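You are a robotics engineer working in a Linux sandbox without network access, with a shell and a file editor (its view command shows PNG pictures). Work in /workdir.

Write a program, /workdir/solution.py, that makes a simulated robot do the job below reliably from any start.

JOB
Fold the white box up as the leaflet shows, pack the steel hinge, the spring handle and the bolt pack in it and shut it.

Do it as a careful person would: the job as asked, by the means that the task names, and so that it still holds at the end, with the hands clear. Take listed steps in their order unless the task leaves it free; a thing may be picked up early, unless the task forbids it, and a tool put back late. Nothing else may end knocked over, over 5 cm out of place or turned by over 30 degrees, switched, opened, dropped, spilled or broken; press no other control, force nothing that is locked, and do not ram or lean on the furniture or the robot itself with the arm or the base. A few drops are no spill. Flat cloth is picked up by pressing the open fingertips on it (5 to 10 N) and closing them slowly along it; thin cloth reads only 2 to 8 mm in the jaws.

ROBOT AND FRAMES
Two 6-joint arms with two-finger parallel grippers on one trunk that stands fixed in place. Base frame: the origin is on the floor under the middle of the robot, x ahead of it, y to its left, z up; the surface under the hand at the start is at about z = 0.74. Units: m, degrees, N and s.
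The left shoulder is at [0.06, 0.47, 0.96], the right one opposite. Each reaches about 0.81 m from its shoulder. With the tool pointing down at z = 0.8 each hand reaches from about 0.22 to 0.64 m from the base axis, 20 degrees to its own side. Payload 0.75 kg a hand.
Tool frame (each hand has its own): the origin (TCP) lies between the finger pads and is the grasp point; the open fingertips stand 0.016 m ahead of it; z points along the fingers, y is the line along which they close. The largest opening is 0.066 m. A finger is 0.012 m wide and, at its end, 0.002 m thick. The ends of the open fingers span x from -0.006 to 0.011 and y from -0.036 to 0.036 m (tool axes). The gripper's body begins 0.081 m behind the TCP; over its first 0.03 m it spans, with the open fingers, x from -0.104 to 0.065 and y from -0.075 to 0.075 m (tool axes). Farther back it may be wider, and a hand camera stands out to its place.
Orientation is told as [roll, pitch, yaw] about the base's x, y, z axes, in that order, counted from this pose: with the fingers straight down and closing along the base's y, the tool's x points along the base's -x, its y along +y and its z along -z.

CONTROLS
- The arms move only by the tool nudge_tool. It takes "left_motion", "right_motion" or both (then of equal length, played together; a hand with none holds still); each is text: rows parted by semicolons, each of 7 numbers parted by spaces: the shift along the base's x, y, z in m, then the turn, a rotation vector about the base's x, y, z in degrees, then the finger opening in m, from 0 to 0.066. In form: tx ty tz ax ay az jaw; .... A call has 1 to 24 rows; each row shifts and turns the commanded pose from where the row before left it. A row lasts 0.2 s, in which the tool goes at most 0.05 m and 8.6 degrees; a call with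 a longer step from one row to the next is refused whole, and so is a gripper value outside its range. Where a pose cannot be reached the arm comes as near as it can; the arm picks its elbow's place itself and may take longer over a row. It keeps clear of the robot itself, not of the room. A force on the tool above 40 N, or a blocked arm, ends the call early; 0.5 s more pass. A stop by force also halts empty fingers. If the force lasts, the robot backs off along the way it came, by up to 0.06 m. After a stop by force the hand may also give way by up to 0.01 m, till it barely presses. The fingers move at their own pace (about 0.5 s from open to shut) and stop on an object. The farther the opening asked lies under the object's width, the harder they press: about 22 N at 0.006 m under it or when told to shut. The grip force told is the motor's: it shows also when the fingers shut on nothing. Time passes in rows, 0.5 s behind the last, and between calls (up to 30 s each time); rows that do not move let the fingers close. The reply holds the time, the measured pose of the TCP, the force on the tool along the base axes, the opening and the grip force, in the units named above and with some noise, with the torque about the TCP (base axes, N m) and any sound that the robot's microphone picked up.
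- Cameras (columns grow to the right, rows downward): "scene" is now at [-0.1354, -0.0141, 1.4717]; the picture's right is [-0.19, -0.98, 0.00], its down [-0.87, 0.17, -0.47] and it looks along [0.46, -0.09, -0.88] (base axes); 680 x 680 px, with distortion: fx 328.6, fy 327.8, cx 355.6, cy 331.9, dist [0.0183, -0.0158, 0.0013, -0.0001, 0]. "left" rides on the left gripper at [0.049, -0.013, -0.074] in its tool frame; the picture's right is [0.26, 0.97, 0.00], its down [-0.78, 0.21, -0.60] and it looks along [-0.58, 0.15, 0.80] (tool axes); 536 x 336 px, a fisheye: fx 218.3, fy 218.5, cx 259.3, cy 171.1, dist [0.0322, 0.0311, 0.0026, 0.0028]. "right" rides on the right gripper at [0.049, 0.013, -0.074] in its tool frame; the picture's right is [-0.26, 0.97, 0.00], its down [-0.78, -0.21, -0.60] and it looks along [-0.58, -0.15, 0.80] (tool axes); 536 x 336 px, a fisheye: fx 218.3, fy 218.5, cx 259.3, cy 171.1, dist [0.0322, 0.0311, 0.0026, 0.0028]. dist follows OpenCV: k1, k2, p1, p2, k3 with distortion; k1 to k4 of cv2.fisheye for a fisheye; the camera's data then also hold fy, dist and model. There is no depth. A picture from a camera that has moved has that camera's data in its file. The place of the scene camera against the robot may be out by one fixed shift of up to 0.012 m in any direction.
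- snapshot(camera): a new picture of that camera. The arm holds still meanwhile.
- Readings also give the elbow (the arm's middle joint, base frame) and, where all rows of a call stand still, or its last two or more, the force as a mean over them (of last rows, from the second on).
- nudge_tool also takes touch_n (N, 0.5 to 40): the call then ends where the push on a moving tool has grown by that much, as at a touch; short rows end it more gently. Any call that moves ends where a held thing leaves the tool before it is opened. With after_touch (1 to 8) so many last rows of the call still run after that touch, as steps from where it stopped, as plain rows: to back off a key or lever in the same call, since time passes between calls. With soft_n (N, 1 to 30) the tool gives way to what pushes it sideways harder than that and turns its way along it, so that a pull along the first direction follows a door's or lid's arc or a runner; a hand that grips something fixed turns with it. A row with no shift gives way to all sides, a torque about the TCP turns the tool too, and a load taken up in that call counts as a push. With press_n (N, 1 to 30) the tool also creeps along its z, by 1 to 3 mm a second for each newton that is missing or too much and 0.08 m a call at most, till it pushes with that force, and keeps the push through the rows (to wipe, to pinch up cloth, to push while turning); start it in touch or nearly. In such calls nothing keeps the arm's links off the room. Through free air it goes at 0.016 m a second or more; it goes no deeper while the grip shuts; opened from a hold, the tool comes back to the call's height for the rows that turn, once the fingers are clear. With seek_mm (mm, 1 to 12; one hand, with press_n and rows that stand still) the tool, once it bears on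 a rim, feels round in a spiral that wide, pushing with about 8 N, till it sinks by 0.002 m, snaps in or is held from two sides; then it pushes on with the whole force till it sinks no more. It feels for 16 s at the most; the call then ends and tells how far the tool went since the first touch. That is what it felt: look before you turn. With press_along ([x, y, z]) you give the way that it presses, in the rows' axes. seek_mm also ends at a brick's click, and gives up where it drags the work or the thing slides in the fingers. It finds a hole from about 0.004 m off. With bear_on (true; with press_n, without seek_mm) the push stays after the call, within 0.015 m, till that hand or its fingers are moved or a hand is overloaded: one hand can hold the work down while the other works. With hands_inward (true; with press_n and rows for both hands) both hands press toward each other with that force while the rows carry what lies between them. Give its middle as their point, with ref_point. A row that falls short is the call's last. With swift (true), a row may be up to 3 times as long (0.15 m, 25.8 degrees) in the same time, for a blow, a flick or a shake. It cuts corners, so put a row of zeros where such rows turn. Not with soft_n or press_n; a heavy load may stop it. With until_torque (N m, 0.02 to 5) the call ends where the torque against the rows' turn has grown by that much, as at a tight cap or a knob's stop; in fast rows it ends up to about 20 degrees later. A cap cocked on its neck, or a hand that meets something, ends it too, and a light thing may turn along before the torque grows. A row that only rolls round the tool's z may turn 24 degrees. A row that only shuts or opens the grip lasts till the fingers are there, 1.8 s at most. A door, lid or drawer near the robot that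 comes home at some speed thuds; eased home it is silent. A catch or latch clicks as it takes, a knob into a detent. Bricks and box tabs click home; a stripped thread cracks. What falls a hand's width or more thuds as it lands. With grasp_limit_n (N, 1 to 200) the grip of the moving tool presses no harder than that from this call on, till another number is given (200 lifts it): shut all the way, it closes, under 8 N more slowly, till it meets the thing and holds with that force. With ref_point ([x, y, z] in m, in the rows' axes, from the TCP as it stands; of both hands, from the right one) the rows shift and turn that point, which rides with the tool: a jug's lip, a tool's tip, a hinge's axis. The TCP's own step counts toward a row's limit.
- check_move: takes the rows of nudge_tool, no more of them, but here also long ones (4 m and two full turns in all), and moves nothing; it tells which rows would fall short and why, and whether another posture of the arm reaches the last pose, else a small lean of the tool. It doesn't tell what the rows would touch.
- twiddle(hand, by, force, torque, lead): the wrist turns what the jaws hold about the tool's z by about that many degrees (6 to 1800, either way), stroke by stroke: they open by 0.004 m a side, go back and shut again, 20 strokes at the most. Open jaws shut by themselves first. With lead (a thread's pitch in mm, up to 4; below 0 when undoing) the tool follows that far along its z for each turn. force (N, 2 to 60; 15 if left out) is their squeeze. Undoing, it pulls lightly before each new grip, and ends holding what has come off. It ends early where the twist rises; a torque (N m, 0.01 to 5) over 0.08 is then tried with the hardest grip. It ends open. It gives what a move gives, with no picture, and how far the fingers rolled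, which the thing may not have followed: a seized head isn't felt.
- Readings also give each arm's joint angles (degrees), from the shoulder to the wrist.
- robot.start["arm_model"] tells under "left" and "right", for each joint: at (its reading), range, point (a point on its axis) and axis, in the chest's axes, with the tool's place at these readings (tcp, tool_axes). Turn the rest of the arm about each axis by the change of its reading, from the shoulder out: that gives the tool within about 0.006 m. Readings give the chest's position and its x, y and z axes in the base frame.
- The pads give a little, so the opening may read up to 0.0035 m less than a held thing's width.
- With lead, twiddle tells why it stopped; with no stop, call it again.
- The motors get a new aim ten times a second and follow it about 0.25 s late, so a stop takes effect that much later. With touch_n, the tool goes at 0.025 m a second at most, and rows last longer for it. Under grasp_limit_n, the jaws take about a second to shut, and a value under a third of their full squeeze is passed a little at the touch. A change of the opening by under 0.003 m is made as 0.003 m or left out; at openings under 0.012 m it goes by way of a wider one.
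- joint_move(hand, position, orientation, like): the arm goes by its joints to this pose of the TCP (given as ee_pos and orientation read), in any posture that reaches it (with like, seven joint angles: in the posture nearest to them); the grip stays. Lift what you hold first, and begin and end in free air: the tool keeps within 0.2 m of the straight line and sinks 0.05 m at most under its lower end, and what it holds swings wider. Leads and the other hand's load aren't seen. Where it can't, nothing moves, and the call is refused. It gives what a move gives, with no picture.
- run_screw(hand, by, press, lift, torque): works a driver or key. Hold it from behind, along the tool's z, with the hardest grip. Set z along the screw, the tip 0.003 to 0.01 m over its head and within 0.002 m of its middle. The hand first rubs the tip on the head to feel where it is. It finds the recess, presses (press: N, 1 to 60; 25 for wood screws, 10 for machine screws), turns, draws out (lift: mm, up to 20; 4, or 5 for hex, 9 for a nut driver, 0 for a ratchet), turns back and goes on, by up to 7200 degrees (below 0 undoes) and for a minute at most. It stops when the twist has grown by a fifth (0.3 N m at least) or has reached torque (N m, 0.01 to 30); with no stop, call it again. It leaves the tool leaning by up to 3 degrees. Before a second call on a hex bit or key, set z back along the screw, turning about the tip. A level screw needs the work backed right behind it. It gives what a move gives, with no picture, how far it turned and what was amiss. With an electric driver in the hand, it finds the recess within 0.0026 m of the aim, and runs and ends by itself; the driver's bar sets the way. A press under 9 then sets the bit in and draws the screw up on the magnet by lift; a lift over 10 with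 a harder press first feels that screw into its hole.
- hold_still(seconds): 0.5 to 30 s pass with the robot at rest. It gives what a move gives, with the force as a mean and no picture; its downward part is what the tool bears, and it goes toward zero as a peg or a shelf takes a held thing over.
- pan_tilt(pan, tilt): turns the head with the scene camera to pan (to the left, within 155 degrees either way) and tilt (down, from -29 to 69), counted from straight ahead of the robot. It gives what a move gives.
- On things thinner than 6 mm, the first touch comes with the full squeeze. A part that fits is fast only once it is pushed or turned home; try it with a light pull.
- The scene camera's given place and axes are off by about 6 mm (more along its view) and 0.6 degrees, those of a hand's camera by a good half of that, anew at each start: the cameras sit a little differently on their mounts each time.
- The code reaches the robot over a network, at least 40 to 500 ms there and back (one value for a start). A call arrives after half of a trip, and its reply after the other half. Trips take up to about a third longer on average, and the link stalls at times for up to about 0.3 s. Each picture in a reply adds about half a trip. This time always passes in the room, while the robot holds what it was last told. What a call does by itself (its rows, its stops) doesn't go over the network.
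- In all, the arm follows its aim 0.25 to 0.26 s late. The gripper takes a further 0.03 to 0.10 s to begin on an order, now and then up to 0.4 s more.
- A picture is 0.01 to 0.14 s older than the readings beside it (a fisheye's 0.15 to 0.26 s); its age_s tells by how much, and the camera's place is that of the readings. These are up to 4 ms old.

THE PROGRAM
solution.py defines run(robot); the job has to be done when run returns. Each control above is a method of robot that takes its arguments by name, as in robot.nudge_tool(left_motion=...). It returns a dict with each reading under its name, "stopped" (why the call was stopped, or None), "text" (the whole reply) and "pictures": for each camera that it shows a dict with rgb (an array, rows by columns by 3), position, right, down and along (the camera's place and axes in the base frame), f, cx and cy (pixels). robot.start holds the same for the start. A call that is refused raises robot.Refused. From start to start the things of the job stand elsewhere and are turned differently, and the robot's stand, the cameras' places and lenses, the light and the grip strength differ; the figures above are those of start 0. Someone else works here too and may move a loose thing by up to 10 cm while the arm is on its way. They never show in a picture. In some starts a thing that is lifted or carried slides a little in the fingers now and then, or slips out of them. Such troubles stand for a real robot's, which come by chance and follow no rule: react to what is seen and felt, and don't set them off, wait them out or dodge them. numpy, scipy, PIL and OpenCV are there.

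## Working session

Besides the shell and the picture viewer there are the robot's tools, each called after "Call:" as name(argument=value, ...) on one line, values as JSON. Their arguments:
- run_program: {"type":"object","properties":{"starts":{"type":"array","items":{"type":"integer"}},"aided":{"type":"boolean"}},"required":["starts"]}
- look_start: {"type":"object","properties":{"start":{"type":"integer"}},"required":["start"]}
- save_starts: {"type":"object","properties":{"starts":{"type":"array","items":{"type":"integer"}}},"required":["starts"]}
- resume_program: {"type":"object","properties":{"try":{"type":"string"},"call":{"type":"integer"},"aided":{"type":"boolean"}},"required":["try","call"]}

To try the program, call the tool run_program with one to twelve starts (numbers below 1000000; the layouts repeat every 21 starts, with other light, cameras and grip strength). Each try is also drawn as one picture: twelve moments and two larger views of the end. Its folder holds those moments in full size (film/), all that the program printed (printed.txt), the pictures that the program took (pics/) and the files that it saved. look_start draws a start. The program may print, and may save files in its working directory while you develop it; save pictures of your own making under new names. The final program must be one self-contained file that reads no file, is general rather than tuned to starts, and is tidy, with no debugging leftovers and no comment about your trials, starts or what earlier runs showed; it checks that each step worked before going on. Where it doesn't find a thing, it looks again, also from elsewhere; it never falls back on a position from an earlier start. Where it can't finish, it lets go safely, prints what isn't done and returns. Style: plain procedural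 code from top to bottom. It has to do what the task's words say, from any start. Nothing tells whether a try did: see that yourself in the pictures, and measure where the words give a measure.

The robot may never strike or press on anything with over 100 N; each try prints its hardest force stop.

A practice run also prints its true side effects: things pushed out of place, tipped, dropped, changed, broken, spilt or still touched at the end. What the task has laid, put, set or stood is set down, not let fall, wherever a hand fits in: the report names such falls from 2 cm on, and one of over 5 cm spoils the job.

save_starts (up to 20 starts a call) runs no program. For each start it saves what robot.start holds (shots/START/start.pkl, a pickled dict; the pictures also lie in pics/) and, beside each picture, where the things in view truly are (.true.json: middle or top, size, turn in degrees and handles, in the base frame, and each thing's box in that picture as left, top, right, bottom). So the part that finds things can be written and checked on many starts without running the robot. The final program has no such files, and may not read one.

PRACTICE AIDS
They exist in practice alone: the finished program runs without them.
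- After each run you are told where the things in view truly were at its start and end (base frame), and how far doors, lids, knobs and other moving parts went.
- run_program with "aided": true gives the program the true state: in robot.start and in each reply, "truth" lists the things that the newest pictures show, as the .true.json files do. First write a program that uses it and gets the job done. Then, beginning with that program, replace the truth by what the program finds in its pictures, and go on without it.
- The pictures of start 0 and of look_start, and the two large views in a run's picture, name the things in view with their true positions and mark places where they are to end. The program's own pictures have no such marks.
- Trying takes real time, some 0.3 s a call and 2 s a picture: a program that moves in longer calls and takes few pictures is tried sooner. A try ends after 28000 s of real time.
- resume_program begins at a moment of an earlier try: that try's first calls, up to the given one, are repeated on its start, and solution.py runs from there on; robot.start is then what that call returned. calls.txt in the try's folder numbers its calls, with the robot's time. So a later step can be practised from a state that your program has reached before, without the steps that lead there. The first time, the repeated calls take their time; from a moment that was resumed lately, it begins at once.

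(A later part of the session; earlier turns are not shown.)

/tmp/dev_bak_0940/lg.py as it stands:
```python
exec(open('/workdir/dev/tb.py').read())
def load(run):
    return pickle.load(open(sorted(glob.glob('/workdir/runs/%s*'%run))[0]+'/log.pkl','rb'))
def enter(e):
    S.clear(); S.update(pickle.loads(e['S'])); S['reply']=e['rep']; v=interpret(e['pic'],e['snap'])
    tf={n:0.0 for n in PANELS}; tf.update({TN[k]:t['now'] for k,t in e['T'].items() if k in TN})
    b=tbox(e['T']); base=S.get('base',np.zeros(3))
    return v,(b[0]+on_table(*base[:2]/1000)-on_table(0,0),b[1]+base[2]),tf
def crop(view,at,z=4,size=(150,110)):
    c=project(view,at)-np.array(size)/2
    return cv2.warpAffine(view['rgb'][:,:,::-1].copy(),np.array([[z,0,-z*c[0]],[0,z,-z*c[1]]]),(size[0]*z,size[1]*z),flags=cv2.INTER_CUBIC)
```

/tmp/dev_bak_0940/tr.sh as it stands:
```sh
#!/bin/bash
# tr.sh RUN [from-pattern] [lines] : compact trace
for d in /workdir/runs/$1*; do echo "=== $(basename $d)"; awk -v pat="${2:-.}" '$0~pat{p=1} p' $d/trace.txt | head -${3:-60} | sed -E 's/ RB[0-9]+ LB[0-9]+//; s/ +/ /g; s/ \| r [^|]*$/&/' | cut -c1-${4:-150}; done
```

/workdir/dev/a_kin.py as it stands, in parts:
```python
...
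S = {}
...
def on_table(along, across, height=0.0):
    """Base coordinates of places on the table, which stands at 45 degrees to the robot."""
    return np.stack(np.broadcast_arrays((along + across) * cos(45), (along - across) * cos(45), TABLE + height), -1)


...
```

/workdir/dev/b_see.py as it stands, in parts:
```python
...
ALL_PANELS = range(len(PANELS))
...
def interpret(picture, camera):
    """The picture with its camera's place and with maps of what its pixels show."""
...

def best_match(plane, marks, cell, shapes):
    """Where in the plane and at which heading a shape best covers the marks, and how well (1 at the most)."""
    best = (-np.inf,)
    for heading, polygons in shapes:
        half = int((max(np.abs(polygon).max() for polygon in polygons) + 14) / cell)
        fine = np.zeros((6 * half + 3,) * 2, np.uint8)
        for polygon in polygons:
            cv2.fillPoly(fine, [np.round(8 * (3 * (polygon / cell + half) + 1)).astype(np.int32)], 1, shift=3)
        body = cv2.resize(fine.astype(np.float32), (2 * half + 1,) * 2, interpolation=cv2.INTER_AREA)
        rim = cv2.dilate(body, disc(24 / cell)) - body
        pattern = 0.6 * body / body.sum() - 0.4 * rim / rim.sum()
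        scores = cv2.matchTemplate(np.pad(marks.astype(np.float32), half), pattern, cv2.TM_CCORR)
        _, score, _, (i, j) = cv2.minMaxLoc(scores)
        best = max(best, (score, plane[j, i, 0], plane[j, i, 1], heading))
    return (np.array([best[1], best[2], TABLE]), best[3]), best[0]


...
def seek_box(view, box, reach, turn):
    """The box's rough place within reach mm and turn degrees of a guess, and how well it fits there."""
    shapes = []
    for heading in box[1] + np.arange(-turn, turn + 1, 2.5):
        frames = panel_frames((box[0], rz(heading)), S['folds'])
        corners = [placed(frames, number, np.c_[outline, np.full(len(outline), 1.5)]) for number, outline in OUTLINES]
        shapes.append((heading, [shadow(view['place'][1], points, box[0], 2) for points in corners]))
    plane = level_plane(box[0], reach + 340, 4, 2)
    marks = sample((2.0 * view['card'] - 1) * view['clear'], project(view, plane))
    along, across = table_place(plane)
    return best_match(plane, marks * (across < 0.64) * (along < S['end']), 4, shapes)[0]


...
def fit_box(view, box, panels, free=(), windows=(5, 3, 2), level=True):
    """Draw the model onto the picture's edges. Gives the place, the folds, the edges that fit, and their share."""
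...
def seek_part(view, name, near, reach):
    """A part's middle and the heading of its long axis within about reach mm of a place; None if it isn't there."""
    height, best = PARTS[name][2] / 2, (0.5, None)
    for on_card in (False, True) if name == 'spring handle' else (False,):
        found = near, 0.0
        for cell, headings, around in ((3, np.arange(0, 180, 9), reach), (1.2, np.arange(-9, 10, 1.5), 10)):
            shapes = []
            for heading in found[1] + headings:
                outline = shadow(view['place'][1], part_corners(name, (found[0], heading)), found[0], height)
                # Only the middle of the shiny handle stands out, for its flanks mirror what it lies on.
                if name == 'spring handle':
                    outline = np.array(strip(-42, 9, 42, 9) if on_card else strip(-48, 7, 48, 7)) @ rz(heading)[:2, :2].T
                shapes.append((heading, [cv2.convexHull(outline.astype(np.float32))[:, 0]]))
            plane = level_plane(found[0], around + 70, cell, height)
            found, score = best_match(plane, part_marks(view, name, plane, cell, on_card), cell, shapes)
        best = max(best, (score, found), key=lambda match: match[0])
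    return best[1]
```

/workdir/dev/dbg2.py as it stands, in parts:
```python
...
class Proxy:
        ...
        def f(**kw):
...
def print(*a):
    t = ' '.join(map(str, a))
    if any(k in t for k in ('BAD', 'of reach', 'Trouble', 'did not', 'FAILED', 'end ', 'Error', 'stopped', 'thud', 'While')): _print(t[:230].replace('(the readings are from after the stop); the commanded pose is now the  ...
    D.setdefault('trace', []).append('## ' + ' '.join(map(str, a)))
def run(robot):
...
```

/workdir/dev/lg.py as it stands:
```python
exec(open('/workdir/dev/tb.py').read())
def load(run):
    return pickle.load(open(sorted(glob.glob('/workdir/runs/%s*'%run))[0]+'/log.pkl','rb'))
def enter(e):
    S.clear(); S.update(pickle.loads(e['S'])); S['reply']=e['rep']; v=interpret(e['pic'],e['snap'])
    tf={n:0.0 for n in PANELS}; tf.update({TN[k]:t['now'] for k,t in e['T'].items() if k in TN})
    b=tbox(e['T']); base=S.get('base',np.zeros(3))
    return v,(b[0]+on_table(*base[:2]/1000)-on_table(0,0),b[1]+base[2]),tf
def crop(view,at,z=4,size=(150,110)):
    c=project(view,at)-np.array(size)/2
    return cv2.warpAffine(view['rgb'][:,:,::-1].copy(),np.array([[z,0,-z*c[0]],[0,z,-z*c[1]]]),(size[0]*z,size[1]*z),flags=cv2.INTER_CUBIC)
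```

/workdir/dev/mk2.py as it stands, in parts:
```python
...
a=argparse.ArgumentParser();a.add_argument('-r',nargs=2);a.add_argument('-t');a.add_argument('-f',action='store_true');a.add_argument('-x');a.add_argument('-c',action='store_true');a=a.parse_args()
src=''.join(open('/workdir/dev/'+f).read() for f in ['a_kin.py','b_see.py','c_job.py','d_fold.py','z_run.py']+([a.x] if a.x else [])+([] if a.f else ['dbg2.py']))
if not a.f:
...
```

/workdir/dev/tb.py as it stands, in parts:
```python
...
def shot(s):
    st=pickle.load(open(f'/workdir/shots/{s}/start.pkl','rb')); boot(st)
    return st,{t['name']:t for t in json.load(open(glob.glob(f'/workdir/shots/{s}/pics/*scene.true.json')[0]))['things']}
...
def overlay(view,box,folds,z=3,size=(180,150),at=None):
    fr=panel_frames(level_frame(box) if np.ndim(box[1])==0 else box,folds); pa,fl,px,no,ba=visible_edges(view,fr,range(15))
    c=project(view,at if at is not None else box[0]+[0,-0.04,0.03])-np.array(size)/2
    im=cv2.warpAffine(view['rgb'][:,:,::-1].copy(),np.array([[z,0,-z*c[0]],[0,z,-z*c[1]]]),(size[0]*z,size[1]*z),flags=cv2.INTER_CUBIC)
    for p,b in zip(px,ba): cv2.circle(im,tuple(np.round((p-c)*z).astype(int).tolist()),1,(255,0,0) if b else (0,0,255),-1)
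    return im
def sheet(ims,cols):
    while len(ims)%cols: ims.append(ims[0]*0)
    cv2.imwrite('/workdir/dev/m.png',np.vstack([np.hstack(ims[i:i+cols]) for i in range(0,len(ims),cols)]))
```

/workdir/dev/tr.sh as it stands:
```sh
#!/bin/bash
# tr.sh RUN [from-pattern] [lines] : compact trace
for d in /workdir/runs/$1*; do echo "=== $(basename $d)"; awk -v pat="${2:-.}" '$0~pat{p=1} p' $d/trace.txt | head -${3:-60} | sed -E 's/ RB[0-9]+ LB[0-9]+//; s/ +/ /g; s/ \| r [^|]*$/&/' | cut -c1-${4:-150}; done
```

```bash
cd /workdir/dev; ./tr.sh 072_start98 '== clear_the_way' 42 200; ./tr.sh 072_start98 '== pack' 62 230 | sed -E 's/RS[0-9]+ LS.*FL[0-9]+//'
```

```text
=== 072_start98
## == clear_the_way 34
 36 s69 n380 a28 | r 238,111,103 e -5,1,-5 F -6,-3,1 j66 L35
 39 s69 n380 a28 | r 296,108,9 e -4,0,-7 F -6,-3,2 j48 L35
 40 s69 n380 a28 | r 295,107,2 e -4,-1,-15 F -7,-5,3 j48 L35
 41 s69 n380 a28 | r 297,107,2 e -3,-0,-14 F -8,-4,4 j23 L35
 42 s69 n380 a28 | r 293,105,12 e -6,-3,-24 F 11,4,-6 j23 L35
 44 s69 n380 a28 | r 296,107,29 e -4,-1,-15 F 1,1,-6 j23 L34
 45 s69 n380 a28 | r 296,107,41 e -3,-0,-12 F 4,2,-6 j23 L35
 46 s69 n380 a28 | r 222,-157,44 e -4,-3,-8 F 8,-1,-4 j23 L27
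 47 s69 n380 a28 | r 219,-156,8 e -6,-1,-7 F -5,0,2 j23 L27
 48 s69 n380 a28 | r 220,-156,5 e -6,-1,-11 F -6,-0,4 j23 L27
 49 s69 n380 a28 | r 221,-155,4 e -5,-1,-11 F -4,-0,2 j33 L27
 50 s69 n380 a28 | r 206,-153,122 e -2,-0,-9 F 5,-1,-2 j33 L27
 52 s69 n380 a28 | r -93,-146,243 e -1,-1,3 F 3,-0,2 j66 L15
## 52 carry spring handle right (0, (36, 28)) to 230,590 was off 1,-0
 54 s69 n380 a28 | l 274,201,125 e 2,-1,2 F -3,10,-1 j66 L8
 57 s69 n380 a28 | l 284,199,16 e -0,-2,1 F -2,7,2 j42 L8
 58 s69 n380 a28 | l 285,198,10 e 0,-3,-4 F -2,6,3 j42 L8
 59 s69 n380 a28 | l 285,198,10 e 1,-3,-4 F -4,10,3 j17 L8
 60 s69 n380 a28 | l 284,201,23 e 0,-0,-11 F 1,-4,-6 j17 L8
 62 s69 n380 a28 | l 284,202,33 e -1,1,-1 F 3,-10,-2 j6 L8
## !! 63 ['stopped in row 1 (left hand): the held thing left the tool; the commanded pose is now the measured one']
 64 s69 n380 a28 | l 286,199,47 e 1,-2,6 F 0,-0,-3 j0 L8
 64 s69 n380 a28 | l 286,199,47 e 1,-2,6 F 0,-0,-3 j0 L8
 65 s69 n380 a28 | l 454,245,54 e 5,-4,13 F -2,4,1 j0 L5
 66 s69 n380 a28 | l 454,245,54 e 5,-5,13 F -7,9,1 j26 L4
 67 s69 n380 a28 | l 448,249,171 e 3,-5,10 F 1,-0,-3 j26 L4
 69 s69 n380 a28 | l 231,474,230 e 1,-2,10 F 2,-4,1 j66 L6
## 69 carry steel hinge left (0, (8, 8)) to 570,270 was off -126,-118
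 71 s69 n380 a28 | l 269,206,126 e -1,-0,2 F -3,9,-1 j66 L8
 74 s69 n380 a28 | l 284,205,16 e 0,-2,1 F -0,2,1 j42 L8
 75 s69 n380 a28 | l 284,205,10 e 0,-2,-4 F -1,0,2 j42 L8
 76 s69 n380 a28 | l 285,203,10 e 1,-4,-5 F -3,3,4 j17 L8
 77 s69 n380 a28 | l 284,209,22 e 0,2,-12 F 1,-1,-7 j17 L8
 79 s69 n380 a28 | l 284,207,28 e 0,-0,-6 F 3,-12,-5 j17 L8
 80 s69 n380 a28 | l 283,208,40 e -1,0,-6 F 0,0,-7 j17 L8
## !! 81 ['stopped in row 4 (left hand): the held thing left the tool; the commanded pose is now the measured one']
 82 s69 n380 a28 | l 453,245,59 e 4,-5,13 F -5,7,1 j0 L5
 82 s69 n380 a28 | l 453,245,59 e 4,-5,13 F -5,7,1 j0 L5
 83 s69 n380 a28 | l 453,244,58 e 4,-5,13 F -7,9,-0 j26 L5
 84 s69 n380 a28 | l 448,248,176 e 3,-6,11 F 1,-1,-4 j26 L4
 86 s69 n380 a28 | l 233,473,228 e 3,-3,8 F 3,-4,1 j66 L6
=== 072_start98
## == pack 371
## 372 look s 1,-0,-1 BW~24 LID~8 | s289 n271 a74 
373 s289 n271 a74  | r -209,-255,114 e -3,0,-7 F -6,7,-1 j66 L2
376 s289 n271 a74  | r -203,-257,7 e -1,1,-5 F -5,6,2 j48 L2
377 s289 n271 a74  | r -202,-259,1 e 0,-1,-10 F -3,4,1 j48 L2
378 s289 n271 a74  | r -202,-259,1 e 0,-1,-10 F -4,5,4 j23 L2
379 s289 n271 a74  | r -204,-256,16 e -2,2,-16 F 3,-3,-5 j23 L2
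381 s289 n271 a74  | r -204,-255,61 e -2,3,-9 F 1,-1,-5 j23 L2
382 s289 n271 a74  | r -204,-256,69 e -1,2,-9 F 1,-1,-4 j23 L2
383 s289 n271 a74  | r -36,7,71 e -2,2,-7 F -7,2,-1 j23 L-1
384 s289 n271 a74  | r -36,8,9 e -2,3,-6 F 2,-0,-0 j23 L-1
385 s289 n271 a74  | r -37,8,5 e -2,3,-10 F -5,2,4 j23 L-1
386 s289 n271 a74  | r -36,7,3 e -2,3,-12 F 2,-1,2 j33 L-0
387 s289 n271 a74  | r -36,3,124 e -1,1,-11 F 1,0,-3 j33 L-1
389 s289 n271 a74  | r -413,-26,244 e -0,-0,4 F 2,-3,3 j66 L9
## 389 carry spring handle right (0, (4, 4)) to 258,286 was off 0,-1
## 390 look s 1,-0,-0 BW~20 LID~12 | s289 n271 a74 
391 s289 n271 a74  | l 247,-126,123 e -0,2,-0 F 2,11,-1 j66 L-1
394 s289 n271 a74  | l 246,-141,16 e -1,-1,2 F 1,11,2 j42 L-1
395 s289 n271 a74  | l 246,-142,11 e -1,-2,-4 F 1,7,2 j42 L-2
396 s289 n271 a74  | l 246,-143,11 e -1,-4,-4 F -1,-0,3 j17 L-2
397 s289 n271 a74  | l 247,-140,26 e -0,-1,-8 F -2,-15,-6 j17 L-1
399 s289 n271 a74  | l 248,-139,64 e 1,1,-8 F 1,-0,-6 j17 L-1
## !! 400 ['stopped in row 1 (left hand): the held thing left the tool; the commanded pose is now the measured one']
401 s289 n271 a74  | l 246,-145,98 e -1,-5,11 F -1,-13,-1 j0 L-1
401 s289 n271 a74  | l 246,-145,98 e -1,-5,11 F -1,-13,-1 j0 L-1
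402 s289 n271 a74  | l 13,-38,100 e -2,-3,13 F 6,10,-1 j0 L-10
403 s289 n271 a74  | l 13,-38,100 e -2,-3,13 F 5,9,-0 j26 L-10
404 s289 n271 a74  | l 20,-38,218 e -1,-3,12 F 1,3,-0 j26 L-10
406 s289 n271 a74  | l 257,174,229 e -0,-2,9 F -1,-4,3 j66 L-3
## 406 carry steel hinge left (180, (8, 8)) to 323,291 was off 115,143
## 407 look s 1,-0,-1 BW~24 LID~8 | s289 n271 a74 
408 s289 n271 a74  | l 193,-110,124 e 2,-0,0 F 3,12,-2 j66 L-0
411 s289 n271 a74  | l 187,-112,13 e 1,-2,-1 F 3,10,2 j42 L-0
412 s289 n271 a74  | l 186,-113,8 e -0,-3,-6 F 1,8,2 j42 L-0
413 s289 n271 a74  | l 180,-119,21 e -6,-8,7 F 0,4,13 j16 L-1
414 s289 n271 a74  | l 181,-113,34 e -5,-3,0 F -1,-0,-4 j4 L-1
416 s289 n271 a74  | l 185,-108,64 e -1,2,-8 F -0,-1,-7 j4 L-0
417 s289 n271 a74  | l 186,-109,89 e -1,1,-8 F -1,0,-5 j4 L-0
418 s289 n271 a74  | l 16,-34,93 e -0,1,-4 F 7,12,-2 j4 L-4
419 s291 n272 a73  | l 16,-34,93 e -0,1,-4 F 3,5,-0 j26 L-4
420 s291 n272 a73  | l 23,-28,213 e 4,7,-4 F -6,-9,0 j26 L-4
422 s291 n272 a73  | l 255,175,228 e -1,-1,8 F -1,-4,2 j66 L-3
## 422 carry steel hinge left (180, (4, 4)) to 323,291 was off 30,-1
## 423 look s 1,-0,-0 BW~20 LID~12 | s291 n272 a73 
424 s291 n272 a73  | l 45,-67,121 e 1,-0,-1 F 5,11,-2 j66 L-12
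427 s290 n272 a73  | l 11,-72,26 e -2,-5,11 F -0,1,-0 j42 L-13
428 s290 n272 a73  | l 11,-73,23 e -3,-6,8 F -2,-3,0 j42 L-13
429 s301 n251 a62  | l 10,-73,24 e -4,-6,9 F 4,5,1 j2 L-13
430 s301 n251 a62  | l 10,-73,23 e -3,-6,8 F -5,-11,0 j26 L-13
431 s301 n251 a62  | l 25,-62,122 e 3,6,-12 F -1,-1,-3 j26 L-11
433 s301 n251 a62  | l 254,178,229 e -1,-3,9 F -1,-4,2 j66 L-3
## 433 carry steel hinge left (180, (12, 12)) to 324,293 was off 5,17
## 434 look s 1,-1,-1 BW~28 LID~0 | s301 n251 a62 
435 s301 n251 a62  | r -36,-92,88 e -0,2,-3 F -7,3,1 j50 L19
437 s301 n251 a62  | r -36,-91,31 e -1,-1,-5 F 1,-0,2 j50 L19
438 s301 n252 a62  | r -36,-89,30 e -1,0,-5 F -1,-1,5 j2 L19
439 s277 n267 a78 TILT1  | r -39,-91,30 e -4,-2,-6 F -7,5,-1 j2 L19
440 s277 n267 a78  | r -38,-90,31 e -3,-1,-5 F -7,4,1 j30 L19
441 s277 n267 a78  | r -36,-93,84 e -1,1,-7 F 1,-1,-5 j30 L19
442 s277 n267 a78  | r -408,-3,244 e -1,2,4 F 2,-3,1 j66 L8
## 443 look s 2,-1,-1 LS~88 | s277 n267 a78 
```

```bash
cd /workdir/runs; cat > ../dev/t27.py <<'E'
import glob,re,sys
for d in sorted(sum([glob.glob('/workdir/runs/%s*'%p) for p in sys.argv[2:]],[])):
    try: L=open(d+'/trace.txt').read().split('\n')
    except: continue
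    last=0
    for i,l in enumerate(L):
        m=re.match(r'## +\d+ carry (.*?) (left|right) (\(.*\)) to (\S+) (.*)',l)
        if m:
            seg=[x for x in L[last:i]]; last=i
            if sys.argv[1] not in m.group(1): continue
            k=max(j for j,x in enumerate(seg) if ' j66 ' in x and j<len(seg)-3)
            out=[]
            for x in seg[k+1:]:
                if '!!' in x: out.append('LOST')
                q=re.search(r'\| [lr] (\S+),(\S+),(\S+) e .* j(\d+)',x)
                if q: out.append('%s/%s'%(q.group(3),q.group(4)))
            print(d.split('/')[-1][:12].ljust(12),m.group(2)[0],m.group(3),' '.join(out[:-2]),m.group(5)[8:])
E
python3 ../dev/t27.py hinge 069 070 072
```

```text
069_start11  l (200, (28, 28)) 20/52 12/52 13/17 22/17 34/17 37/17 16/17 13/17 14/26 5,-3
069_start11  l (180, (8, 8)) 16/42 9/42 10/17 19/17 72/17 72/17 15/17 13/17 10/26 2,5
069_start18  l (0, (12, 12)) 15/42 10/42 9/17 25/17 33/17 39/17 13/17 9/17 6/27 5,1
069_start18  l (180, (12, 12)) 16/42 11/42 10/17 20/17 71/17 72/17 16/17 14/17 14/27 4,1
069_start4   l (-10, (44, 44)) 20/47 14/47 14/17 24/17 36/17 41/17 16/17 13/17 13/27 1,-1
069_start4   l (180, (44, 36)) 19/42 10/42 11/17 14/17 76/17 81/17 18/17 16/17 15/27 0,-1
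069_start8   l (210, (16, 16)) 15/57 9/57 9/17 23/17 32/17 34/17 13/17 9/17 9/27 -1,-0
069_start8   l (180, (8, 8)) 15/42 7/42 7/17 19/17 72/17 80/17 18/17 10/18 11/28 -1,4
070_start133 r (0, (28, 28)) 10/42 9/42 9/17 16/17 25/17 30/17 20/17 20/17 18/27 2,2
070_start133 r (0, (20, 20)) 14/42 14/42 14/17 21/17 66/17 67/17 14/17 14/17 14/27 -2,-2
070_start133 l (160, (32, 20)) 18/52 12/52 13/17 23/17 82/17 84/17 18/17 15/17 15/27 -0,-1
070_start157 l (0, (8, 8)) 15/42 7/42 7/17 22/17 32/17 38/17 13/17 6/17 6/27 -3,-1
070_start157 l (180, (8, 8)) 17/42 11/42 11/16 23/16 72/16 78/16 16/16 15/16 15/26 -4,3
070_start180 r (0, (28, 28)) 11/42 7/42 7/17 17/17 25/17 31/17 9/17 9/17 8/27 7,-0
070_start180 r (0, (16, 16)) 10/42 6/42 7/17 17/17 69/17 69/17 10/17 9/17 9/27 -4,1
070_start21  r (0, (24, 24)) 11/42 7/42 7/17 15/17 26/17 34/17 9/17 8/17 8/27 1,3
070_start21  r (0, (16, 16)) 12/42 7/42 7/17 25/17 73/17 72/17 11/17 11/17 10/27 1,-1
070_start43  l (180, (48, 48)) 19/42 12/42 13/17 27/17 39/17 40/17 15/17 13/17 12/27 1,1
070_start43  l (180, (48, 20)) 18/42 12/42 12/17 13/17 89/17 93/17 22/17 22/17 18/27 -2,-6
070_start65  l (0, (8, 8)) 16/42 9/42 8/17 24/17 34/17 LOST 47/0 47/0 49/26 -21,-14
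070_start65  l (180, (8, 8)) 16/42 11/42 10/17 20/17 32/17 37/17 12/17 10/17 7/27 -6,12
070_start65  l (180, (8, 8)) 14/42 7/42 7/17 23/17 72/17 73/17 15/17 10/17 9/27 -4,5
070_start87  l (0, (28, 28)) 19/42 13/42 12/17 23/17 34/17 35/17 14/17 14/17 12/27 -5,2
070_start87  l (180, (8, 8)) 16/42 8/42 8/17 21/17 72/17 77/17 16/17 10/17 10/27 -3,6
072_start111 l (0, (8, 8)) 15/42 10/42 9/17 22/17 29/17 40/17 43/17 12/17 9/17 7/27 8,-3
072_start111 l (180, (8, 8)) 16/42 10/42 10/17 23/17 64/17 78/17 80/17 14/17 13/17 9/27 10,-0
072_start120 l (180, (24, 24)) 18/42 11/42 11/0 10/26 -69,-113
072_start120 l (180, (20, 20)) 19/42 12/42 12/16 24/16 24/16 48/16 47/16 14/16 12/16 10/26 -4,-7
072_start120 l (180, (8, 8)) 15/42 9/42 9/16 21/16 65/16 77/16 84/16 14/16 14/16 11/26 -5,-1
072_start133 r (0, (32, 32)) 12/42 4/42 4/0 4/26 -123,146
072_start133 r (0, (32, 32)) 10/42 9/42 9/17 14/17 22/17 37/17 45/17 9/17 9/17 9/27 0,2
072_start133 r (0, (32, 24)) 11/42 6/42 6/17 13/17 63/17 79/17 83/17 14/17 13/17 11/27 -4,4
072_start142 l (180, (8, 8)) 15/42 10/42 10/17 22/17 25/17 42/17 46/17 12/17 10/17 6/27 2,-1
072_start142 l (180, (8, 8)) 16/42 11/42 10/17 23/17 64/17 78/17 84/17 13/17 13/17 13/27 1,3
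072_start164 l (180, (8, 8)) 16/42 7/42 7/17 21/17 26/17 38/17 37/17 12/17 7/17 5/27 3,1
072_start164 l (180, (8, 8)) 16/42 9/42 10/16 20/16 65/16 77/16 79/16 13/16 13/16 10/27 2,3
072_start187 l (0, (4, 4)) 15/42 9/42 8/17 25/17 28/17 38/17 41/17 12/17 8/17 6/27 -1,1
072_start187 l (180, (8, 8)) 16/42 10/42 10/17 21/17 65/17 78/17 83/17 14/17 13/17 9/27 -0,2
072_start209 l (-10, (12, 12)) 16/47 11/47 10/17 25/17 26/17 43/17 41/17 11/17 10/17 10/27 2,-5
072_start209 l (180, (4, 4)) 16/42 10/42 10/17 24/17 64/17 77/17 84/17 15/17 13/17 9/27 -0,-2
072_start26  l (190, (20, 20)) 17/47 9/47 9/17 21/17 30/17 38/17 38/17 14/17 10/17 9/27 5,-1
072_start26  l (180, (4, 4)) 13/42 6/42 6/17 21/17 65/17 74/17 75/17 15/17 9/17 8/27 4,1
072_start51  l (0, (8, 8)) 15/42 8/42 9/17 25/17 27/17 40/17 43/17 12/17 10/17 8/27 0,7
072_start51  l (180, (12, 12)) 28/42 22/42 21/0 21/26 151,200
072_start51  l (180, (12, 12)) 17/42 10/42 11/17 22/17 66/17 79/17 LOST 88/0 88/0 88/26 12,16
072_start51  r (-30, (28, 28)) 11/57 11/57 11/17 16/17 58/17 79/17 81/17 11/17 11/17 11/27 -4,-0
072_start98  l (0, (8, 8)) 16/42 10/42 10/17 23/17 33/6 LOST 47/0 47/0 54/0 54/26 -126,-118
072_start98  l (0, (8, 8)) 16/42 10/42 10/17 22/17 28/17 40/17 LOST 59/0 59/0 58/26 -116,-105
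072_start98  l (0, (8, 8)) 16/42 11/42 11/17 27/17 29/17 43/17 44/17 13/17 11/17 8/27 0,3
072_start98  l (180, (8, 8)) 16/42 11/42 11/17 26/17 64/17 LOST 98/0 98/0 100/0 100/26 115,143
072_start98  l (180, (4, 4)) 13/42 8/42 21/16 34/4 64/4 89/4 93/4 93/26 30,-1
072_start98  l (180, (12, 12)) 26/42 23/42 24/2 23/26 5,17
```

```bash
cd /workdir/dev; cat > t28.py <<'E'
exec(open('lg.py').read())
L=load('072_start98'); ims=[]
for e in L:
    if e['snap']!='scene' and e['step'] in('clear_the_way','pack') and e['n'] in (56,73,393,410,426):
        ims.append(cv2.resize(e['pic']['rgb'][60:260,150:380,::-1].copy(),None,fx=2.2,fy=2.2,interpolation=cv2.INTER_CUBIC))
e=[e for e in L if e['snap']=='scene'][-1]; v,b,tf=enter(e)
ims.append(cv2.resize(crop(v,b[0],6,(84,73)),ims[0].shape[1::-1]))
sheet(ims,3)
print(e['T']['steel hinge'])
E
python3 t28.py
```

```text
{'name': 'steel hinge', 'centre': [0.436, 0.026, 0.752], 'size': [0.07, 0.05, 0.018], 'yaw': 83.0, 'tilt': 150, 'foot_top_z': [0.732, 0.772]}
```

View /workdir/dev/m.png

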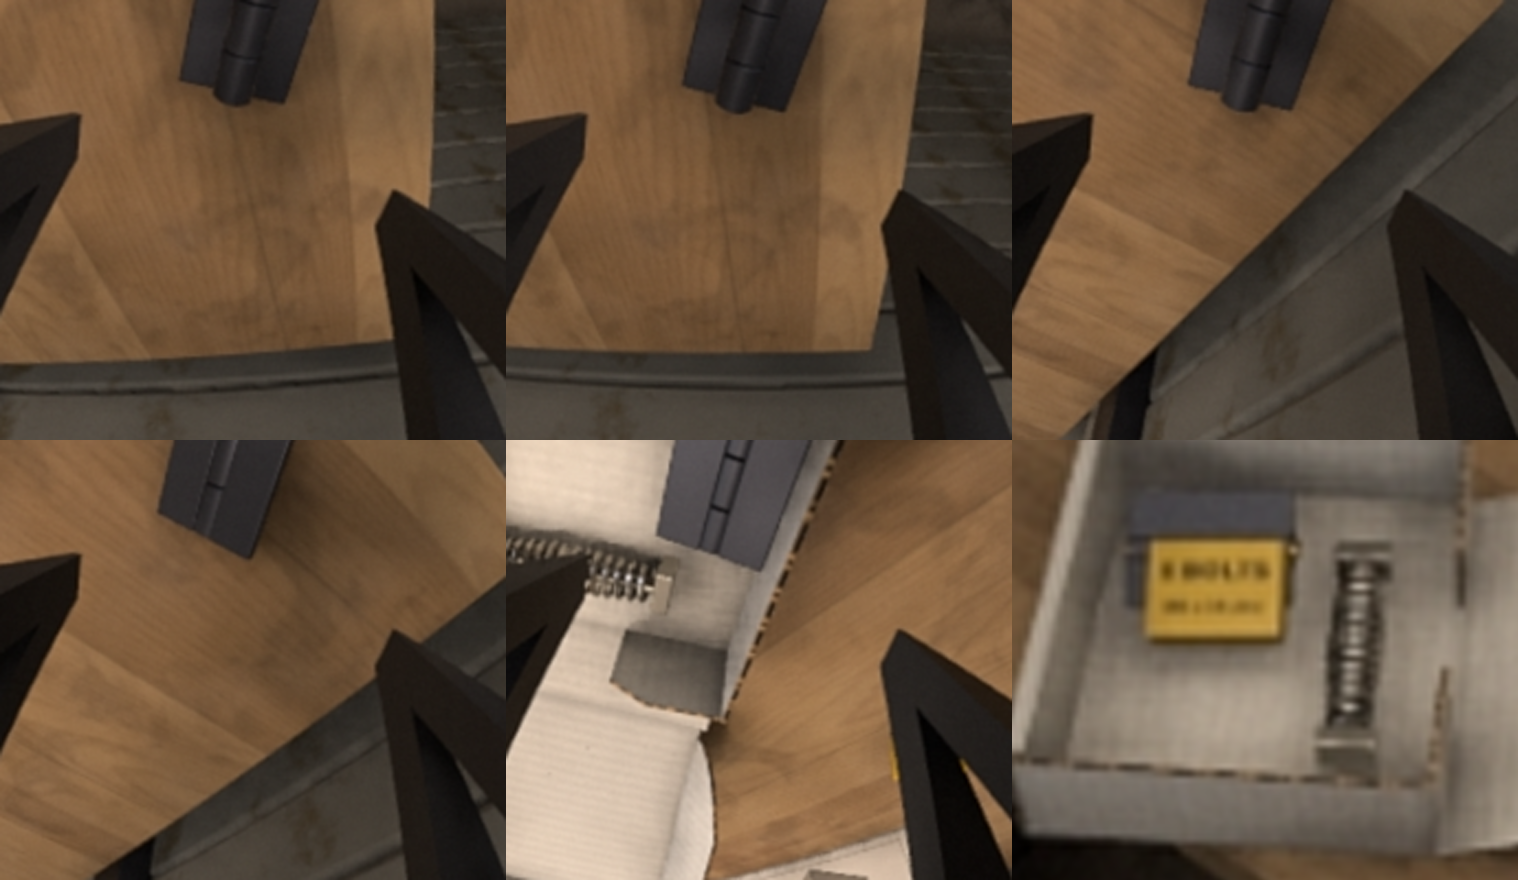

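```bash
cd /workdir/runs; python3 ../dev/t27.py handle 070 072 | cut -c1-130; python3 ../dev/t27.py bolt 070 072 | cut -c1-130
```

```text
070_start133 r (0, (44, 28)) 9/48 5/48 5/23 11/23 40/23 44/23 10/23 5/23 5/33 -9,-3
070_start133 r (0, (0, 0)) 6/48 -0/48 -1/23 15/23 68/23 67/23 9/23 4/23 1/33 -6,0
070_start157 r (0, (32, 28)) 9/48 3/48 3/23 13/23 30/23 36/23 8/23 4/23 4/33 -6,-7
070_start157 r (0, (8, 8)) 8/48 2/48 2/23 16/23 69/23 72/23 9/23 4/23 4/33 -4,-3
070_start180 r (0, (44, 24)) 9/48 3/48 4/23 10/23 44/23 53/23 11/23 6/23 5/33 3,-3
070_start180 r (0, (0, 0)) 5/48 -1/48 -1/22 15/22 66/22 67/22 9/22 3/22 2/32 -1,-2
070_start21  r (0, (44, 36)) 10/48 3/48 4/23 10/23 33/23 35/23 8/23 4/23 4/33 5,-0
070_start21  r (0, (32, 12)) 11/48 0/48 1/23 16/23 83/23 89/23 10/23 5/23 7/33 1,-3
070_start43  l (-40, (48, 36)) 7/23 19/23 41/23 45/23 15/23 11/23 11/33 2,0
070_start43  l (180, (24, 12)) 17/48 9/48 8/23 27/23 84/23 83/23 17/23 17/23 17/33 -3,-1
070_start65  r (0, (40, 24)) 10/48 4/48 4/23 10/23 43/23 46/23 8/23 5/23 5/33 -5,-2
070_start65  r (0, (0, 0)) 7/48 0/48 -0/22 17/22 68/22 70/22 9/22 2/22 1/32 -4,1
070_start87  r (0, (20, 20)) 10/48 2/48 2/23 18/23 25/23 28/23 7/23 2/23 2/33 -9,-2
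070_start87  r (0, (8, 8)) 9/48 3/48 3/23 18/23 66/23 67/23 10/23 6/23 3/33 -6,-1
072_start111 l (-10, (32, 28)) 18/53 11/53 11/23 20/23 33/23 44/23 44/23 13/23 13/23 11/33 2,-1
072_start111 l (180, (4, 4)) 14/48 9/48 8/23 22/23 68/23 73/23 76/23 12/23 11/23 12/33 4,-2
072_start120 r (0, (40, 28)) 10/48 5/48 6/23 10/23 32/23 49/23 53/23 11/23 8/23 8/33 -13,-9
072_start120 r (0, (0, 0)) 4/48 -1/48 -1/22 14/22 58/22 69/22 68/22 10/22 4/22 3/32 -9,-5
072_start133 r (0, (44, 28)) 9/48 5/48 5/23 9/23 35/23 49/23 53/23 12/23 9/23 9/33 -6,-2
072_start133 r (0, (0, 0)) 7/48 0/48 -1/23 17/23 58/23 67/23 69/23 9/23 3/23 1/33 -9,1
072_start142 l (220, (44, 32)) 9/23 18/23 41/23 50/23 50/23 15/23 9/23 8/33 -10,6
072_start142 l (180, (12, 12)) 15/48 8/48 9/23 24/23 66/23 77/23 78/23 15/23 11/23 8/33 -3,-1
072_start164 r (0, (48, 36)) 11/48 5/48 5/23 13/23 33/23 43/23 45/23 11/23 8/23 5/33 0,-5
072_start164 r (0, (32, 12)) 8/48 3/48 3/23 12/23 75/23 89/23 96/23 14/23 10/23 8/33 5,-2
072_start187 l (220, (36, 36)) 10/23 20/23 30/23 38/23 40/23 15/23 10/23 9/33 11,-6
072_start187 l (180, (32, 12)) 18/48 9/48 8/23 20/23 83/23 93/23 88/23 20/23 18/23 15/33 -10,-1
072_start209 r (0, (24, 24)) 9/48 1/48 2/23 17/23 22/23 31/23 32/23 8/23 2/23 1/33 -4,-10
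072_start209 r (0, (24, 12)) 8/48 2/48 2/23 16/23 71/23 79/23 83/23 11/23 8/23 5/33 -1,-7
072_start26  r (10, (48, 28)) 10/53 5/53 5/23 7/23 39/23 52/23 56/23 10/23 5/23 5/33 -11,-9
072_start26  r (0, (0, 0)) 4/48 -1/48 -1/22 16/22 61/22 67/22 70/22 8/22 1/22 1/32 1,-4
072_start51  r (0, (40, 40)) 9/48 4/48 4/23 11/23 22/23 35/23 40/23 7/23 5/23 5/33 1,3
072_start51  r (0, (40, 16)) 10/48 5/48 5/23 10/23 78/23 92/23 101/23 12/23 6/23 5/33 -1,-0
072_start98  r (0, (36, 28)) 9/48 2/48 2/23 12/23 29/23 41/23 44/23 8/23 5/23 4/33 1,-0
072_start98  r (0, (4, 4)) 7/48 1/48 1/23 16/23 61/23 69/23 71/23 9/23 5/23 3/33 0,-1
070_start157 r (0, (36, 24)) 5/39 13/39 75/39 75/39 11/39 11/39 11/50 -6,-2
070_start180 r (0, (24, 24)) 3/39 17/39 71/39 70/39 11/39 5/39 5/50 -2,-3
070_start21  r (0, (40, 24)) 3/39 17/39 79/39 78/39 16/39 16/39 16/50 2,5
070_start43  r (-20, (48, 32)) 7/40 16/40 77/40 78/40 12/40 11/40 11/50 -5,-9
070_start65  r (0, (12, 12)) 1/39 18/39 27/39 32/39 5/39 2/39 1/50 -0,-4
070_start65  r (0, (12, 12)) 2/39 20/39 70/39 72/39 10/39 3/39 3/50 -8,1
070_start87  r (-10, (40, 24)) 4/0 4/50 310,-127
070_start87  r (-20, (52, 24)) 5/39 8/39 81/39 84/39 22/39 22/39 21/50 -5,9
072_start111 r (0, (12, 12)) 1/39 16/39 65/39 65/39 65/39 8/39 5/39 3/50 8,-3
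072_start120 r (0, (28, 24)) 4/39 17/39 65/39 73/39 74/39 13/39 7/39 7/50 -7,-4
072_start133 r (0, (36, 20)) 3/39 14/39 68/39 79/39 82/39 13/39 13/39 9/50 -5,3
072_start142 r (0, (12, 12)) 4/39 16/39 61/39 71/39 73/39 11/39 10/39 9/50 -2,-3
072_start164 r (0, (40, 40)) 4/39 15/39 25/39 35/39 39/39 11/39 3/39 3/50 3,-2
072_start164 r (0, (40, 24)) 4/39 12/39 69/39 78/39 82/39 11/39 11/39 5/50 1,-2
072_start187 r (-20, (44, 44)) 4/40 15/40 25/40 35/40 40/40 10/40 4/40 4/50 3,-3
072_start187 r (0, (44, 24)) 5/39 11/39 70/39 82/39 83/39 13/39 13/39 13/50 -4,-8
072_start209 r (0, (32, 32)) 3/39 17/39 23/39 34/39 32/39 6/39 2/39 2/50 1,-3
072_start209 r (0, (28, 20)) 3/0 3/50 321,-178
072_start209 r (0, (48, 24)) 5/39 10/39 72/39 83/39 84/39 16/39 16/39 12/50 -4,-6
072_start26  r (0, (28, 24)) 3/39 17/39 64/39 72/39 73/39 12/39 7/39 7/50 1,-1
072_start51  r (0, (12, 12)) 1/39 20/39 61/39 69/39 70/39 10/39 4/39 4/50 -5,-1
072_start98  r (0, (12, 12)) 2/39 19/39 66/39 68/39 67/39 23/39 23/39 22/50 -8,2
```

```bash
cd /workdir/dev; cat > t29.py <<'E'
exec(open('lg.py').read())
L=load('072_start76'); ims=[]
print([(e['n'],e['snap']) for e in L[:40]])
for e in L[:8]:
    v,b,tf=enter(e)
    im=v['rgb'][:,:,::-1].copy()
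    if e['snap']=='scene':
        print(e['n'],S['wood'],S['box'],b)
        im2=im.copy(); im2[v['card']]=im2[v['card']]*[0.5,1,0.5]; im2[~v['clear']]=[80,0,0]
        ims+= [im[100:500,150:600],im2[100:500,150:600]]
sheet([cv2.resize(i,None,fx=1.3,fy=1.3) for i in ims[:4]],2)
E
python3 t29.py
```

```text
[(4, 'scene'), (9, 'scene'), (12, 'left'), (14, 'scene'), (19, 'scene'), (22, 'left'), (26, 'left'), (29, 'left'), (32, 'left'), (35, 'left'), (39, 'right'), (42, 'right'), (45, 'right'), (48, 'right'), (50, 'scene'), (55, 'scene'), (58, 'left'), (65, 'scene'), (70, 'scene'), (73, 'left'), (75, 'scene'), (80, 'scene'), (83, 'left'), (87, 'left'), (90, 'left'), (93, 'left'), (96, 'left'), (100, 'right'), (103, 'right'), (106, 'right'), (109, 'right'), (111, 'scene'), (116, 'scene'), (119, 'left'), (126, 'scene'), (131, 'scene'), (134, 'left'), (136, 'scene'), (141, 'scene'), (144, 'left')]
4 {'scene': array([123.08,  98.64,  72.52], dtype=float32)} (array([ 0.35, -0.21,  0.74]), 45.0) (array([ 0.31, -0.18,  0.74]), np.float64(56.0))
9 {'scene': array([123.08,  98.64,  72.52], dtype=float32)} (array([ 0.35, -0.21,  0.74]), 45.0) (array([ 0.31, -0.18,  0.74]), np.float64(56.0))
14 {'scene': array([123.08,  98.64,  72.52], dtype=float32), 'left': array([121.3 ,  97.95,  70.01], dtype=float32)} (array([ 0.27, -0.19,  0.74]), np.float64(66.47842195583937)) (array([ 0.27, -0.19,  0.74]), np.float64(66.47842195583937))
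19 {'scene': array([123.08,  98.64,  72.52], dtype=float32), 'left': array([121.3 ,  97.95,  70.01], dtype=float32)} (array([ 0.27, -0.19,  0.74]), np.float64(66.47842195583937)) (array([ 0.27, -0.19,  0.74]), np.float64(66.47842195583937))
```

View /workdir/dev/m.png

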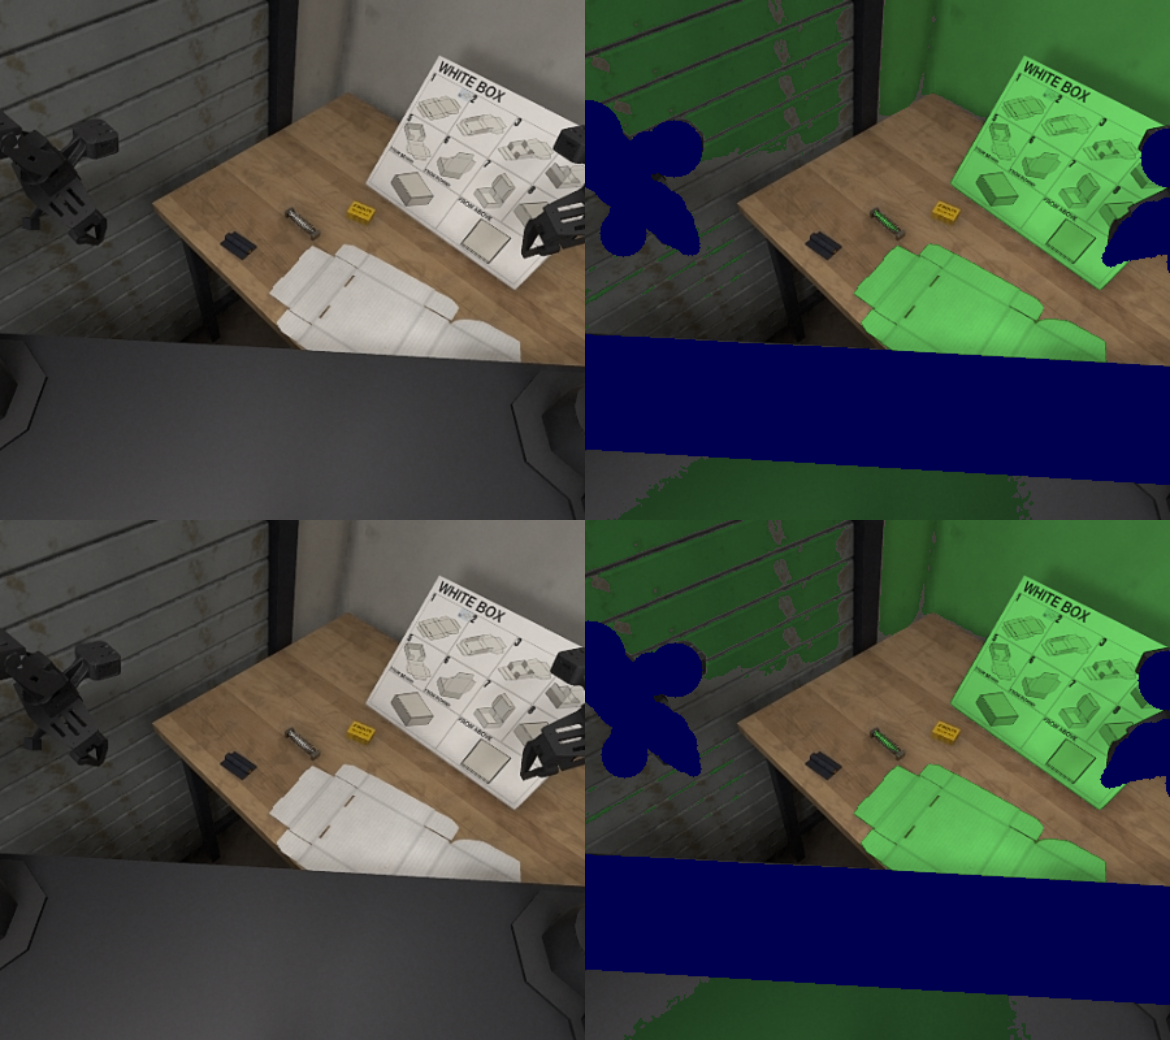

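```bash
cd /workdir/dev; cat > t30.py <<'E'
exec(open('lg.py').read())
L=load('072_start76'); ims=[]
e=L[0]; v,b,tf=enter(e)
S['box']=(on_table(0.1,0.4),45.0)
g=seek_box(v,S['box'],150,90); print('seek',g,'true',b)
for guess in (g,b):
  for w in ((5,3,2),(10,5,3,2)):
    r=fit_box(v,guess,ALL_PANELS,windows=w); print(r[0],r[3],len(r[2][0]))
ims=[overlay(v,g,S['folds'],4,(200,150)),overlay(v,b,S['folds'],4,(200,150))]
sheet(ims,2)
E
python3 t30.py
```

```text
seek (array([ 0.36, -0.15,  0.74]), np.float64(65.0)) true (array([ 0.31, -0.18,  0.74]), np.float64(56.0))
(array([ 0.35, -0.14,  0.74]), np.float64(64.66763336130887)) 0.19858156028368795 28
(array([ 0.35, -0.14,  0.74]), np.float64(64.68972369550853)) 0.2 28
(array([ 0.33, -0.17,  0.74]), np.float64(55.82901974945035)) 0.72 90
(array([ 0.33, -0.17,  0.74]), np.float64(55.81351105419328)) 0.712 89
```

View /workdir/dev/m.png

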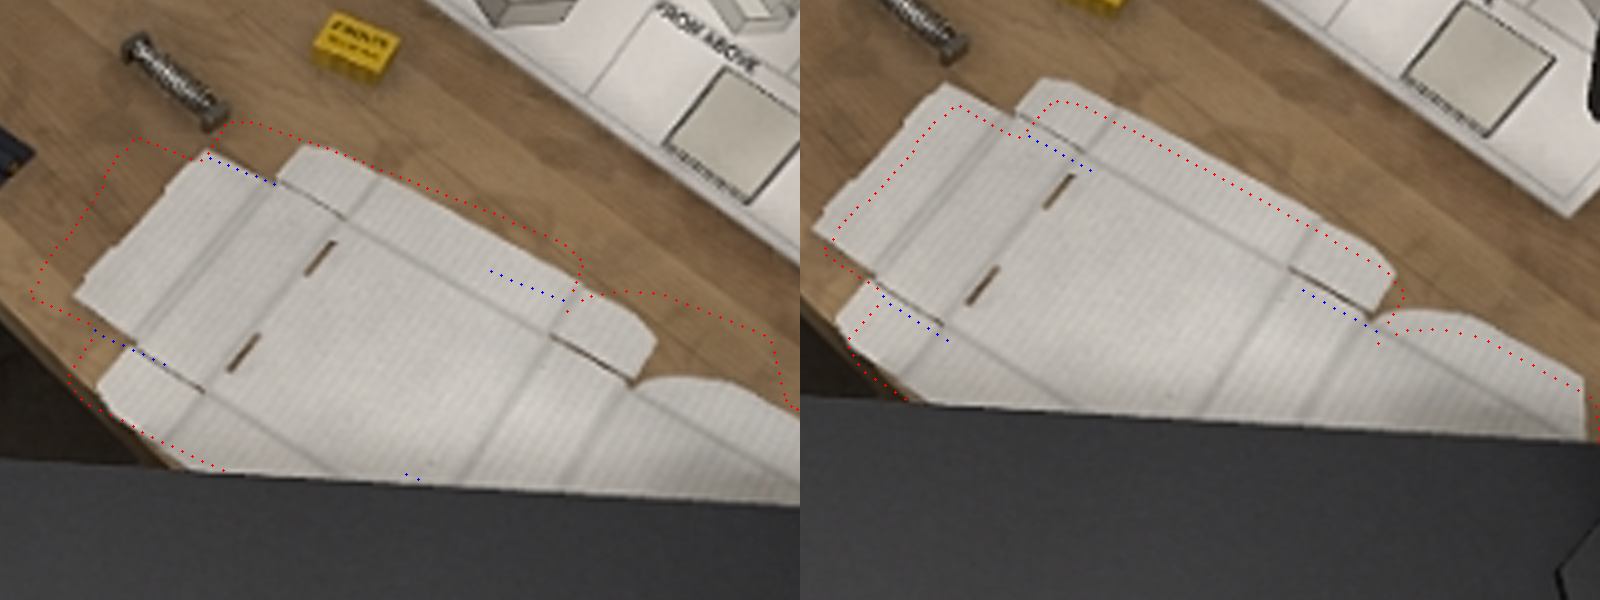

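```bash
cd /workdir/dev; python3 - <<'E'
p='b_see.py'; s=open(p).read()
def rep(a,b,cnt=1):
    global s
    assert s.count(a)==cnt,(a,s.count(a)); s=s.replace(a,b)
rep('''def best_match(plane, marks, cell, shapes):
    """Where in the plane and at which heading a shape best covers the marks, and how well (1 at the most)."""''','''def best_match(plane, marks, cell, shapes, rim_share):
    """Where in the plane and at which heading a shape best covers the marks and its rim doesn't, and how well (up to 1)."""''')
rep("pattern = 0.6 * body / body.sum() - 0.4 * rim / rim.sum()","pattern = (1 - rim_share) * body / body.sum() - rim_share * rim / rim.sum()")
rep("(along < S['end']), 4, shapes)[0]","(along < S['end']), 4, shapes, 0.12)[0]")
rep("cell, on_card), cell, shapes)","cell, on_card), cell, shapes, 0.4)")
open(p,'w').write(s)
E
cat > t31.py <<'E'
exec(open('lg.py').read())
from multiprocessing import Pool
cv2.setNumThreads(1)
_bm=best_match
def trial(v,box,turn,sure):
    global best_match
    out=[]
    for w in (0.4,0.2,0.12,0.05):
        best_match=lambda p,m,c,s,r:_bm(p,m,c,s,w)
        g=seek_box(v,box,150,turn); f=fit_box(v,g,sure)
        out.append((f[3],1000*np.linalg.norm(g[0]-f[0][0])))
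    return np.array(out)
def one(run):
    R=[]
    if run.isdigit():
        st,T=shot(int(run)); S['end']=0.64; v=interpret(st['pictures']['scene'],'scene'); return [(run,'first',trial(v,(on_table(0.1,0.4),45.0),90,ALL_PANELS))]
    L=load(run); seen=set()
    for e in L:
        if e['snap']!='scene': continue
        v,b,tf=enter(e)
        if e is L[0]: R.append((run,'first',trial(v,(on_table(0.1,0.4),45.0),90,ALL_PANELS))); continue
        if e['step'] in seen or 'survey' in e['step']: continue
        seen.add(e['step'])
        rng=np.random.default_rng(e['n']); g=(b[0]+np.r_[rng.uniform(-.07,.07,2),0],b[1]+rng.uniform(-15,15))
        R.append((run,e['step'],trial(v,g,30,ALL_PANELS)))
    return R
runs=[str(i) for i in range(20)]+[d.split('/')[-1] for d in sorted(glob.glob('/workdir/runs/07[02]_*'))]
with Pool(8) as p: R=sum(p.map(one,runs),[])
for k in dict.fromkeys(r[1] for r in R):
    A=np.array([r[2] for r in R if r[1]==k]); print(k.ljust(18),len(A),'fails',(A[:,:,0]<0.45).sum(0),'min share',A[:,:,0].min(0),'mean move',A[:,:,1].mean(0))
E
nproc; time OMP_NUM_THREADS=1 python3 t31.py
```

```text
2
first              39 fails [2 2 6 9] min share [0.09 0.   0.   0.  ] mean move [8.2  4.76 3.98 3.42]
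clear_the_way      17 fails [1 2 3 4] min share [0. 0. 0. 0.] mean move [4.55 3.75 3.16 2.94]
tow                17 fails [0 1 1 1] min share [0.76 0.   0.   0.01] mean move [7.63 5.05 4.46 4.  ]
raise_far_side     17 fails [0 0 0 1] min share [0.95 0.95 0.95 0.02] mean move [5.89 5.15 4.21 3.41]
raise_near_side    17 fails [0 0 0 0] min share [0.92 0.91 0.91 0.91] mean move [3.65 3.27 2.91 2.78]
fold_front_ears    17 fails [0 0 0 0] min share [0.94 0.94 0.94 0.94] mean move [4.84 3.93 4.15 3.83]
fold_back_ears     17 fails [0 0 0 0] min share [0.91 0.91 0.91 0.91] mean move [2.03 2.   2.12 2.12]
crease_inner_wall  17 fails [0 0 0 0] min share [0.91 0.91 0.91 0.91] mean move [2.25 2.33 2.42 2.33]
raise_front_wall   17 fails [0 0 0 0] min share [0.86 0.86 0.86 0.86] mean move [1.7  1.64 1.59 1.59]
roll_front         17 fails [0 0 0 0] min share [0.77 0.77 0.77 0.77] mean move [3.87 3.95 3.95 3.95]
raise_back_wall    17 fails [0 0 0 0] min share [0.83 0.83 0.83 0.83] mean move [2.42 2.42 2.44 2.44]
crease_wings       17 fails [0 0 0 0] min share [0.56 0.56 0.56 0.56] mean move [6.02 6.3  6.6  7.17]
crease_flap        17 fails [0 0 0 1] min share [0.52 0.52 0.53 0.  ] mean move [8.48 6.6  6.85 5.39]
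pack               17 fails [0 0 0 0] min share [0.64 0.64 0.64 0.64] mean move [4.29 4.31 4.31 4.1 ]
tuck_wings         15 fails [0 0 0 1] min share [0.65 0.65 0.65 0.04] mean move [4.49 4.49 4.81 5.3 ]
tuck_flap          14 fails [0 0 0 0] min share [0.62 0.62 0.62 0.62] mean move [4.01 4.09 4.32 4.32]
press_lid          13 fails [0 0 0 0] min share [0.63 0.63 0.64 0.64] mean move [3.57 3.57 3.41 3.11]
real	1m43.137s
user	3m14.531s
sys	0m3.434s
```

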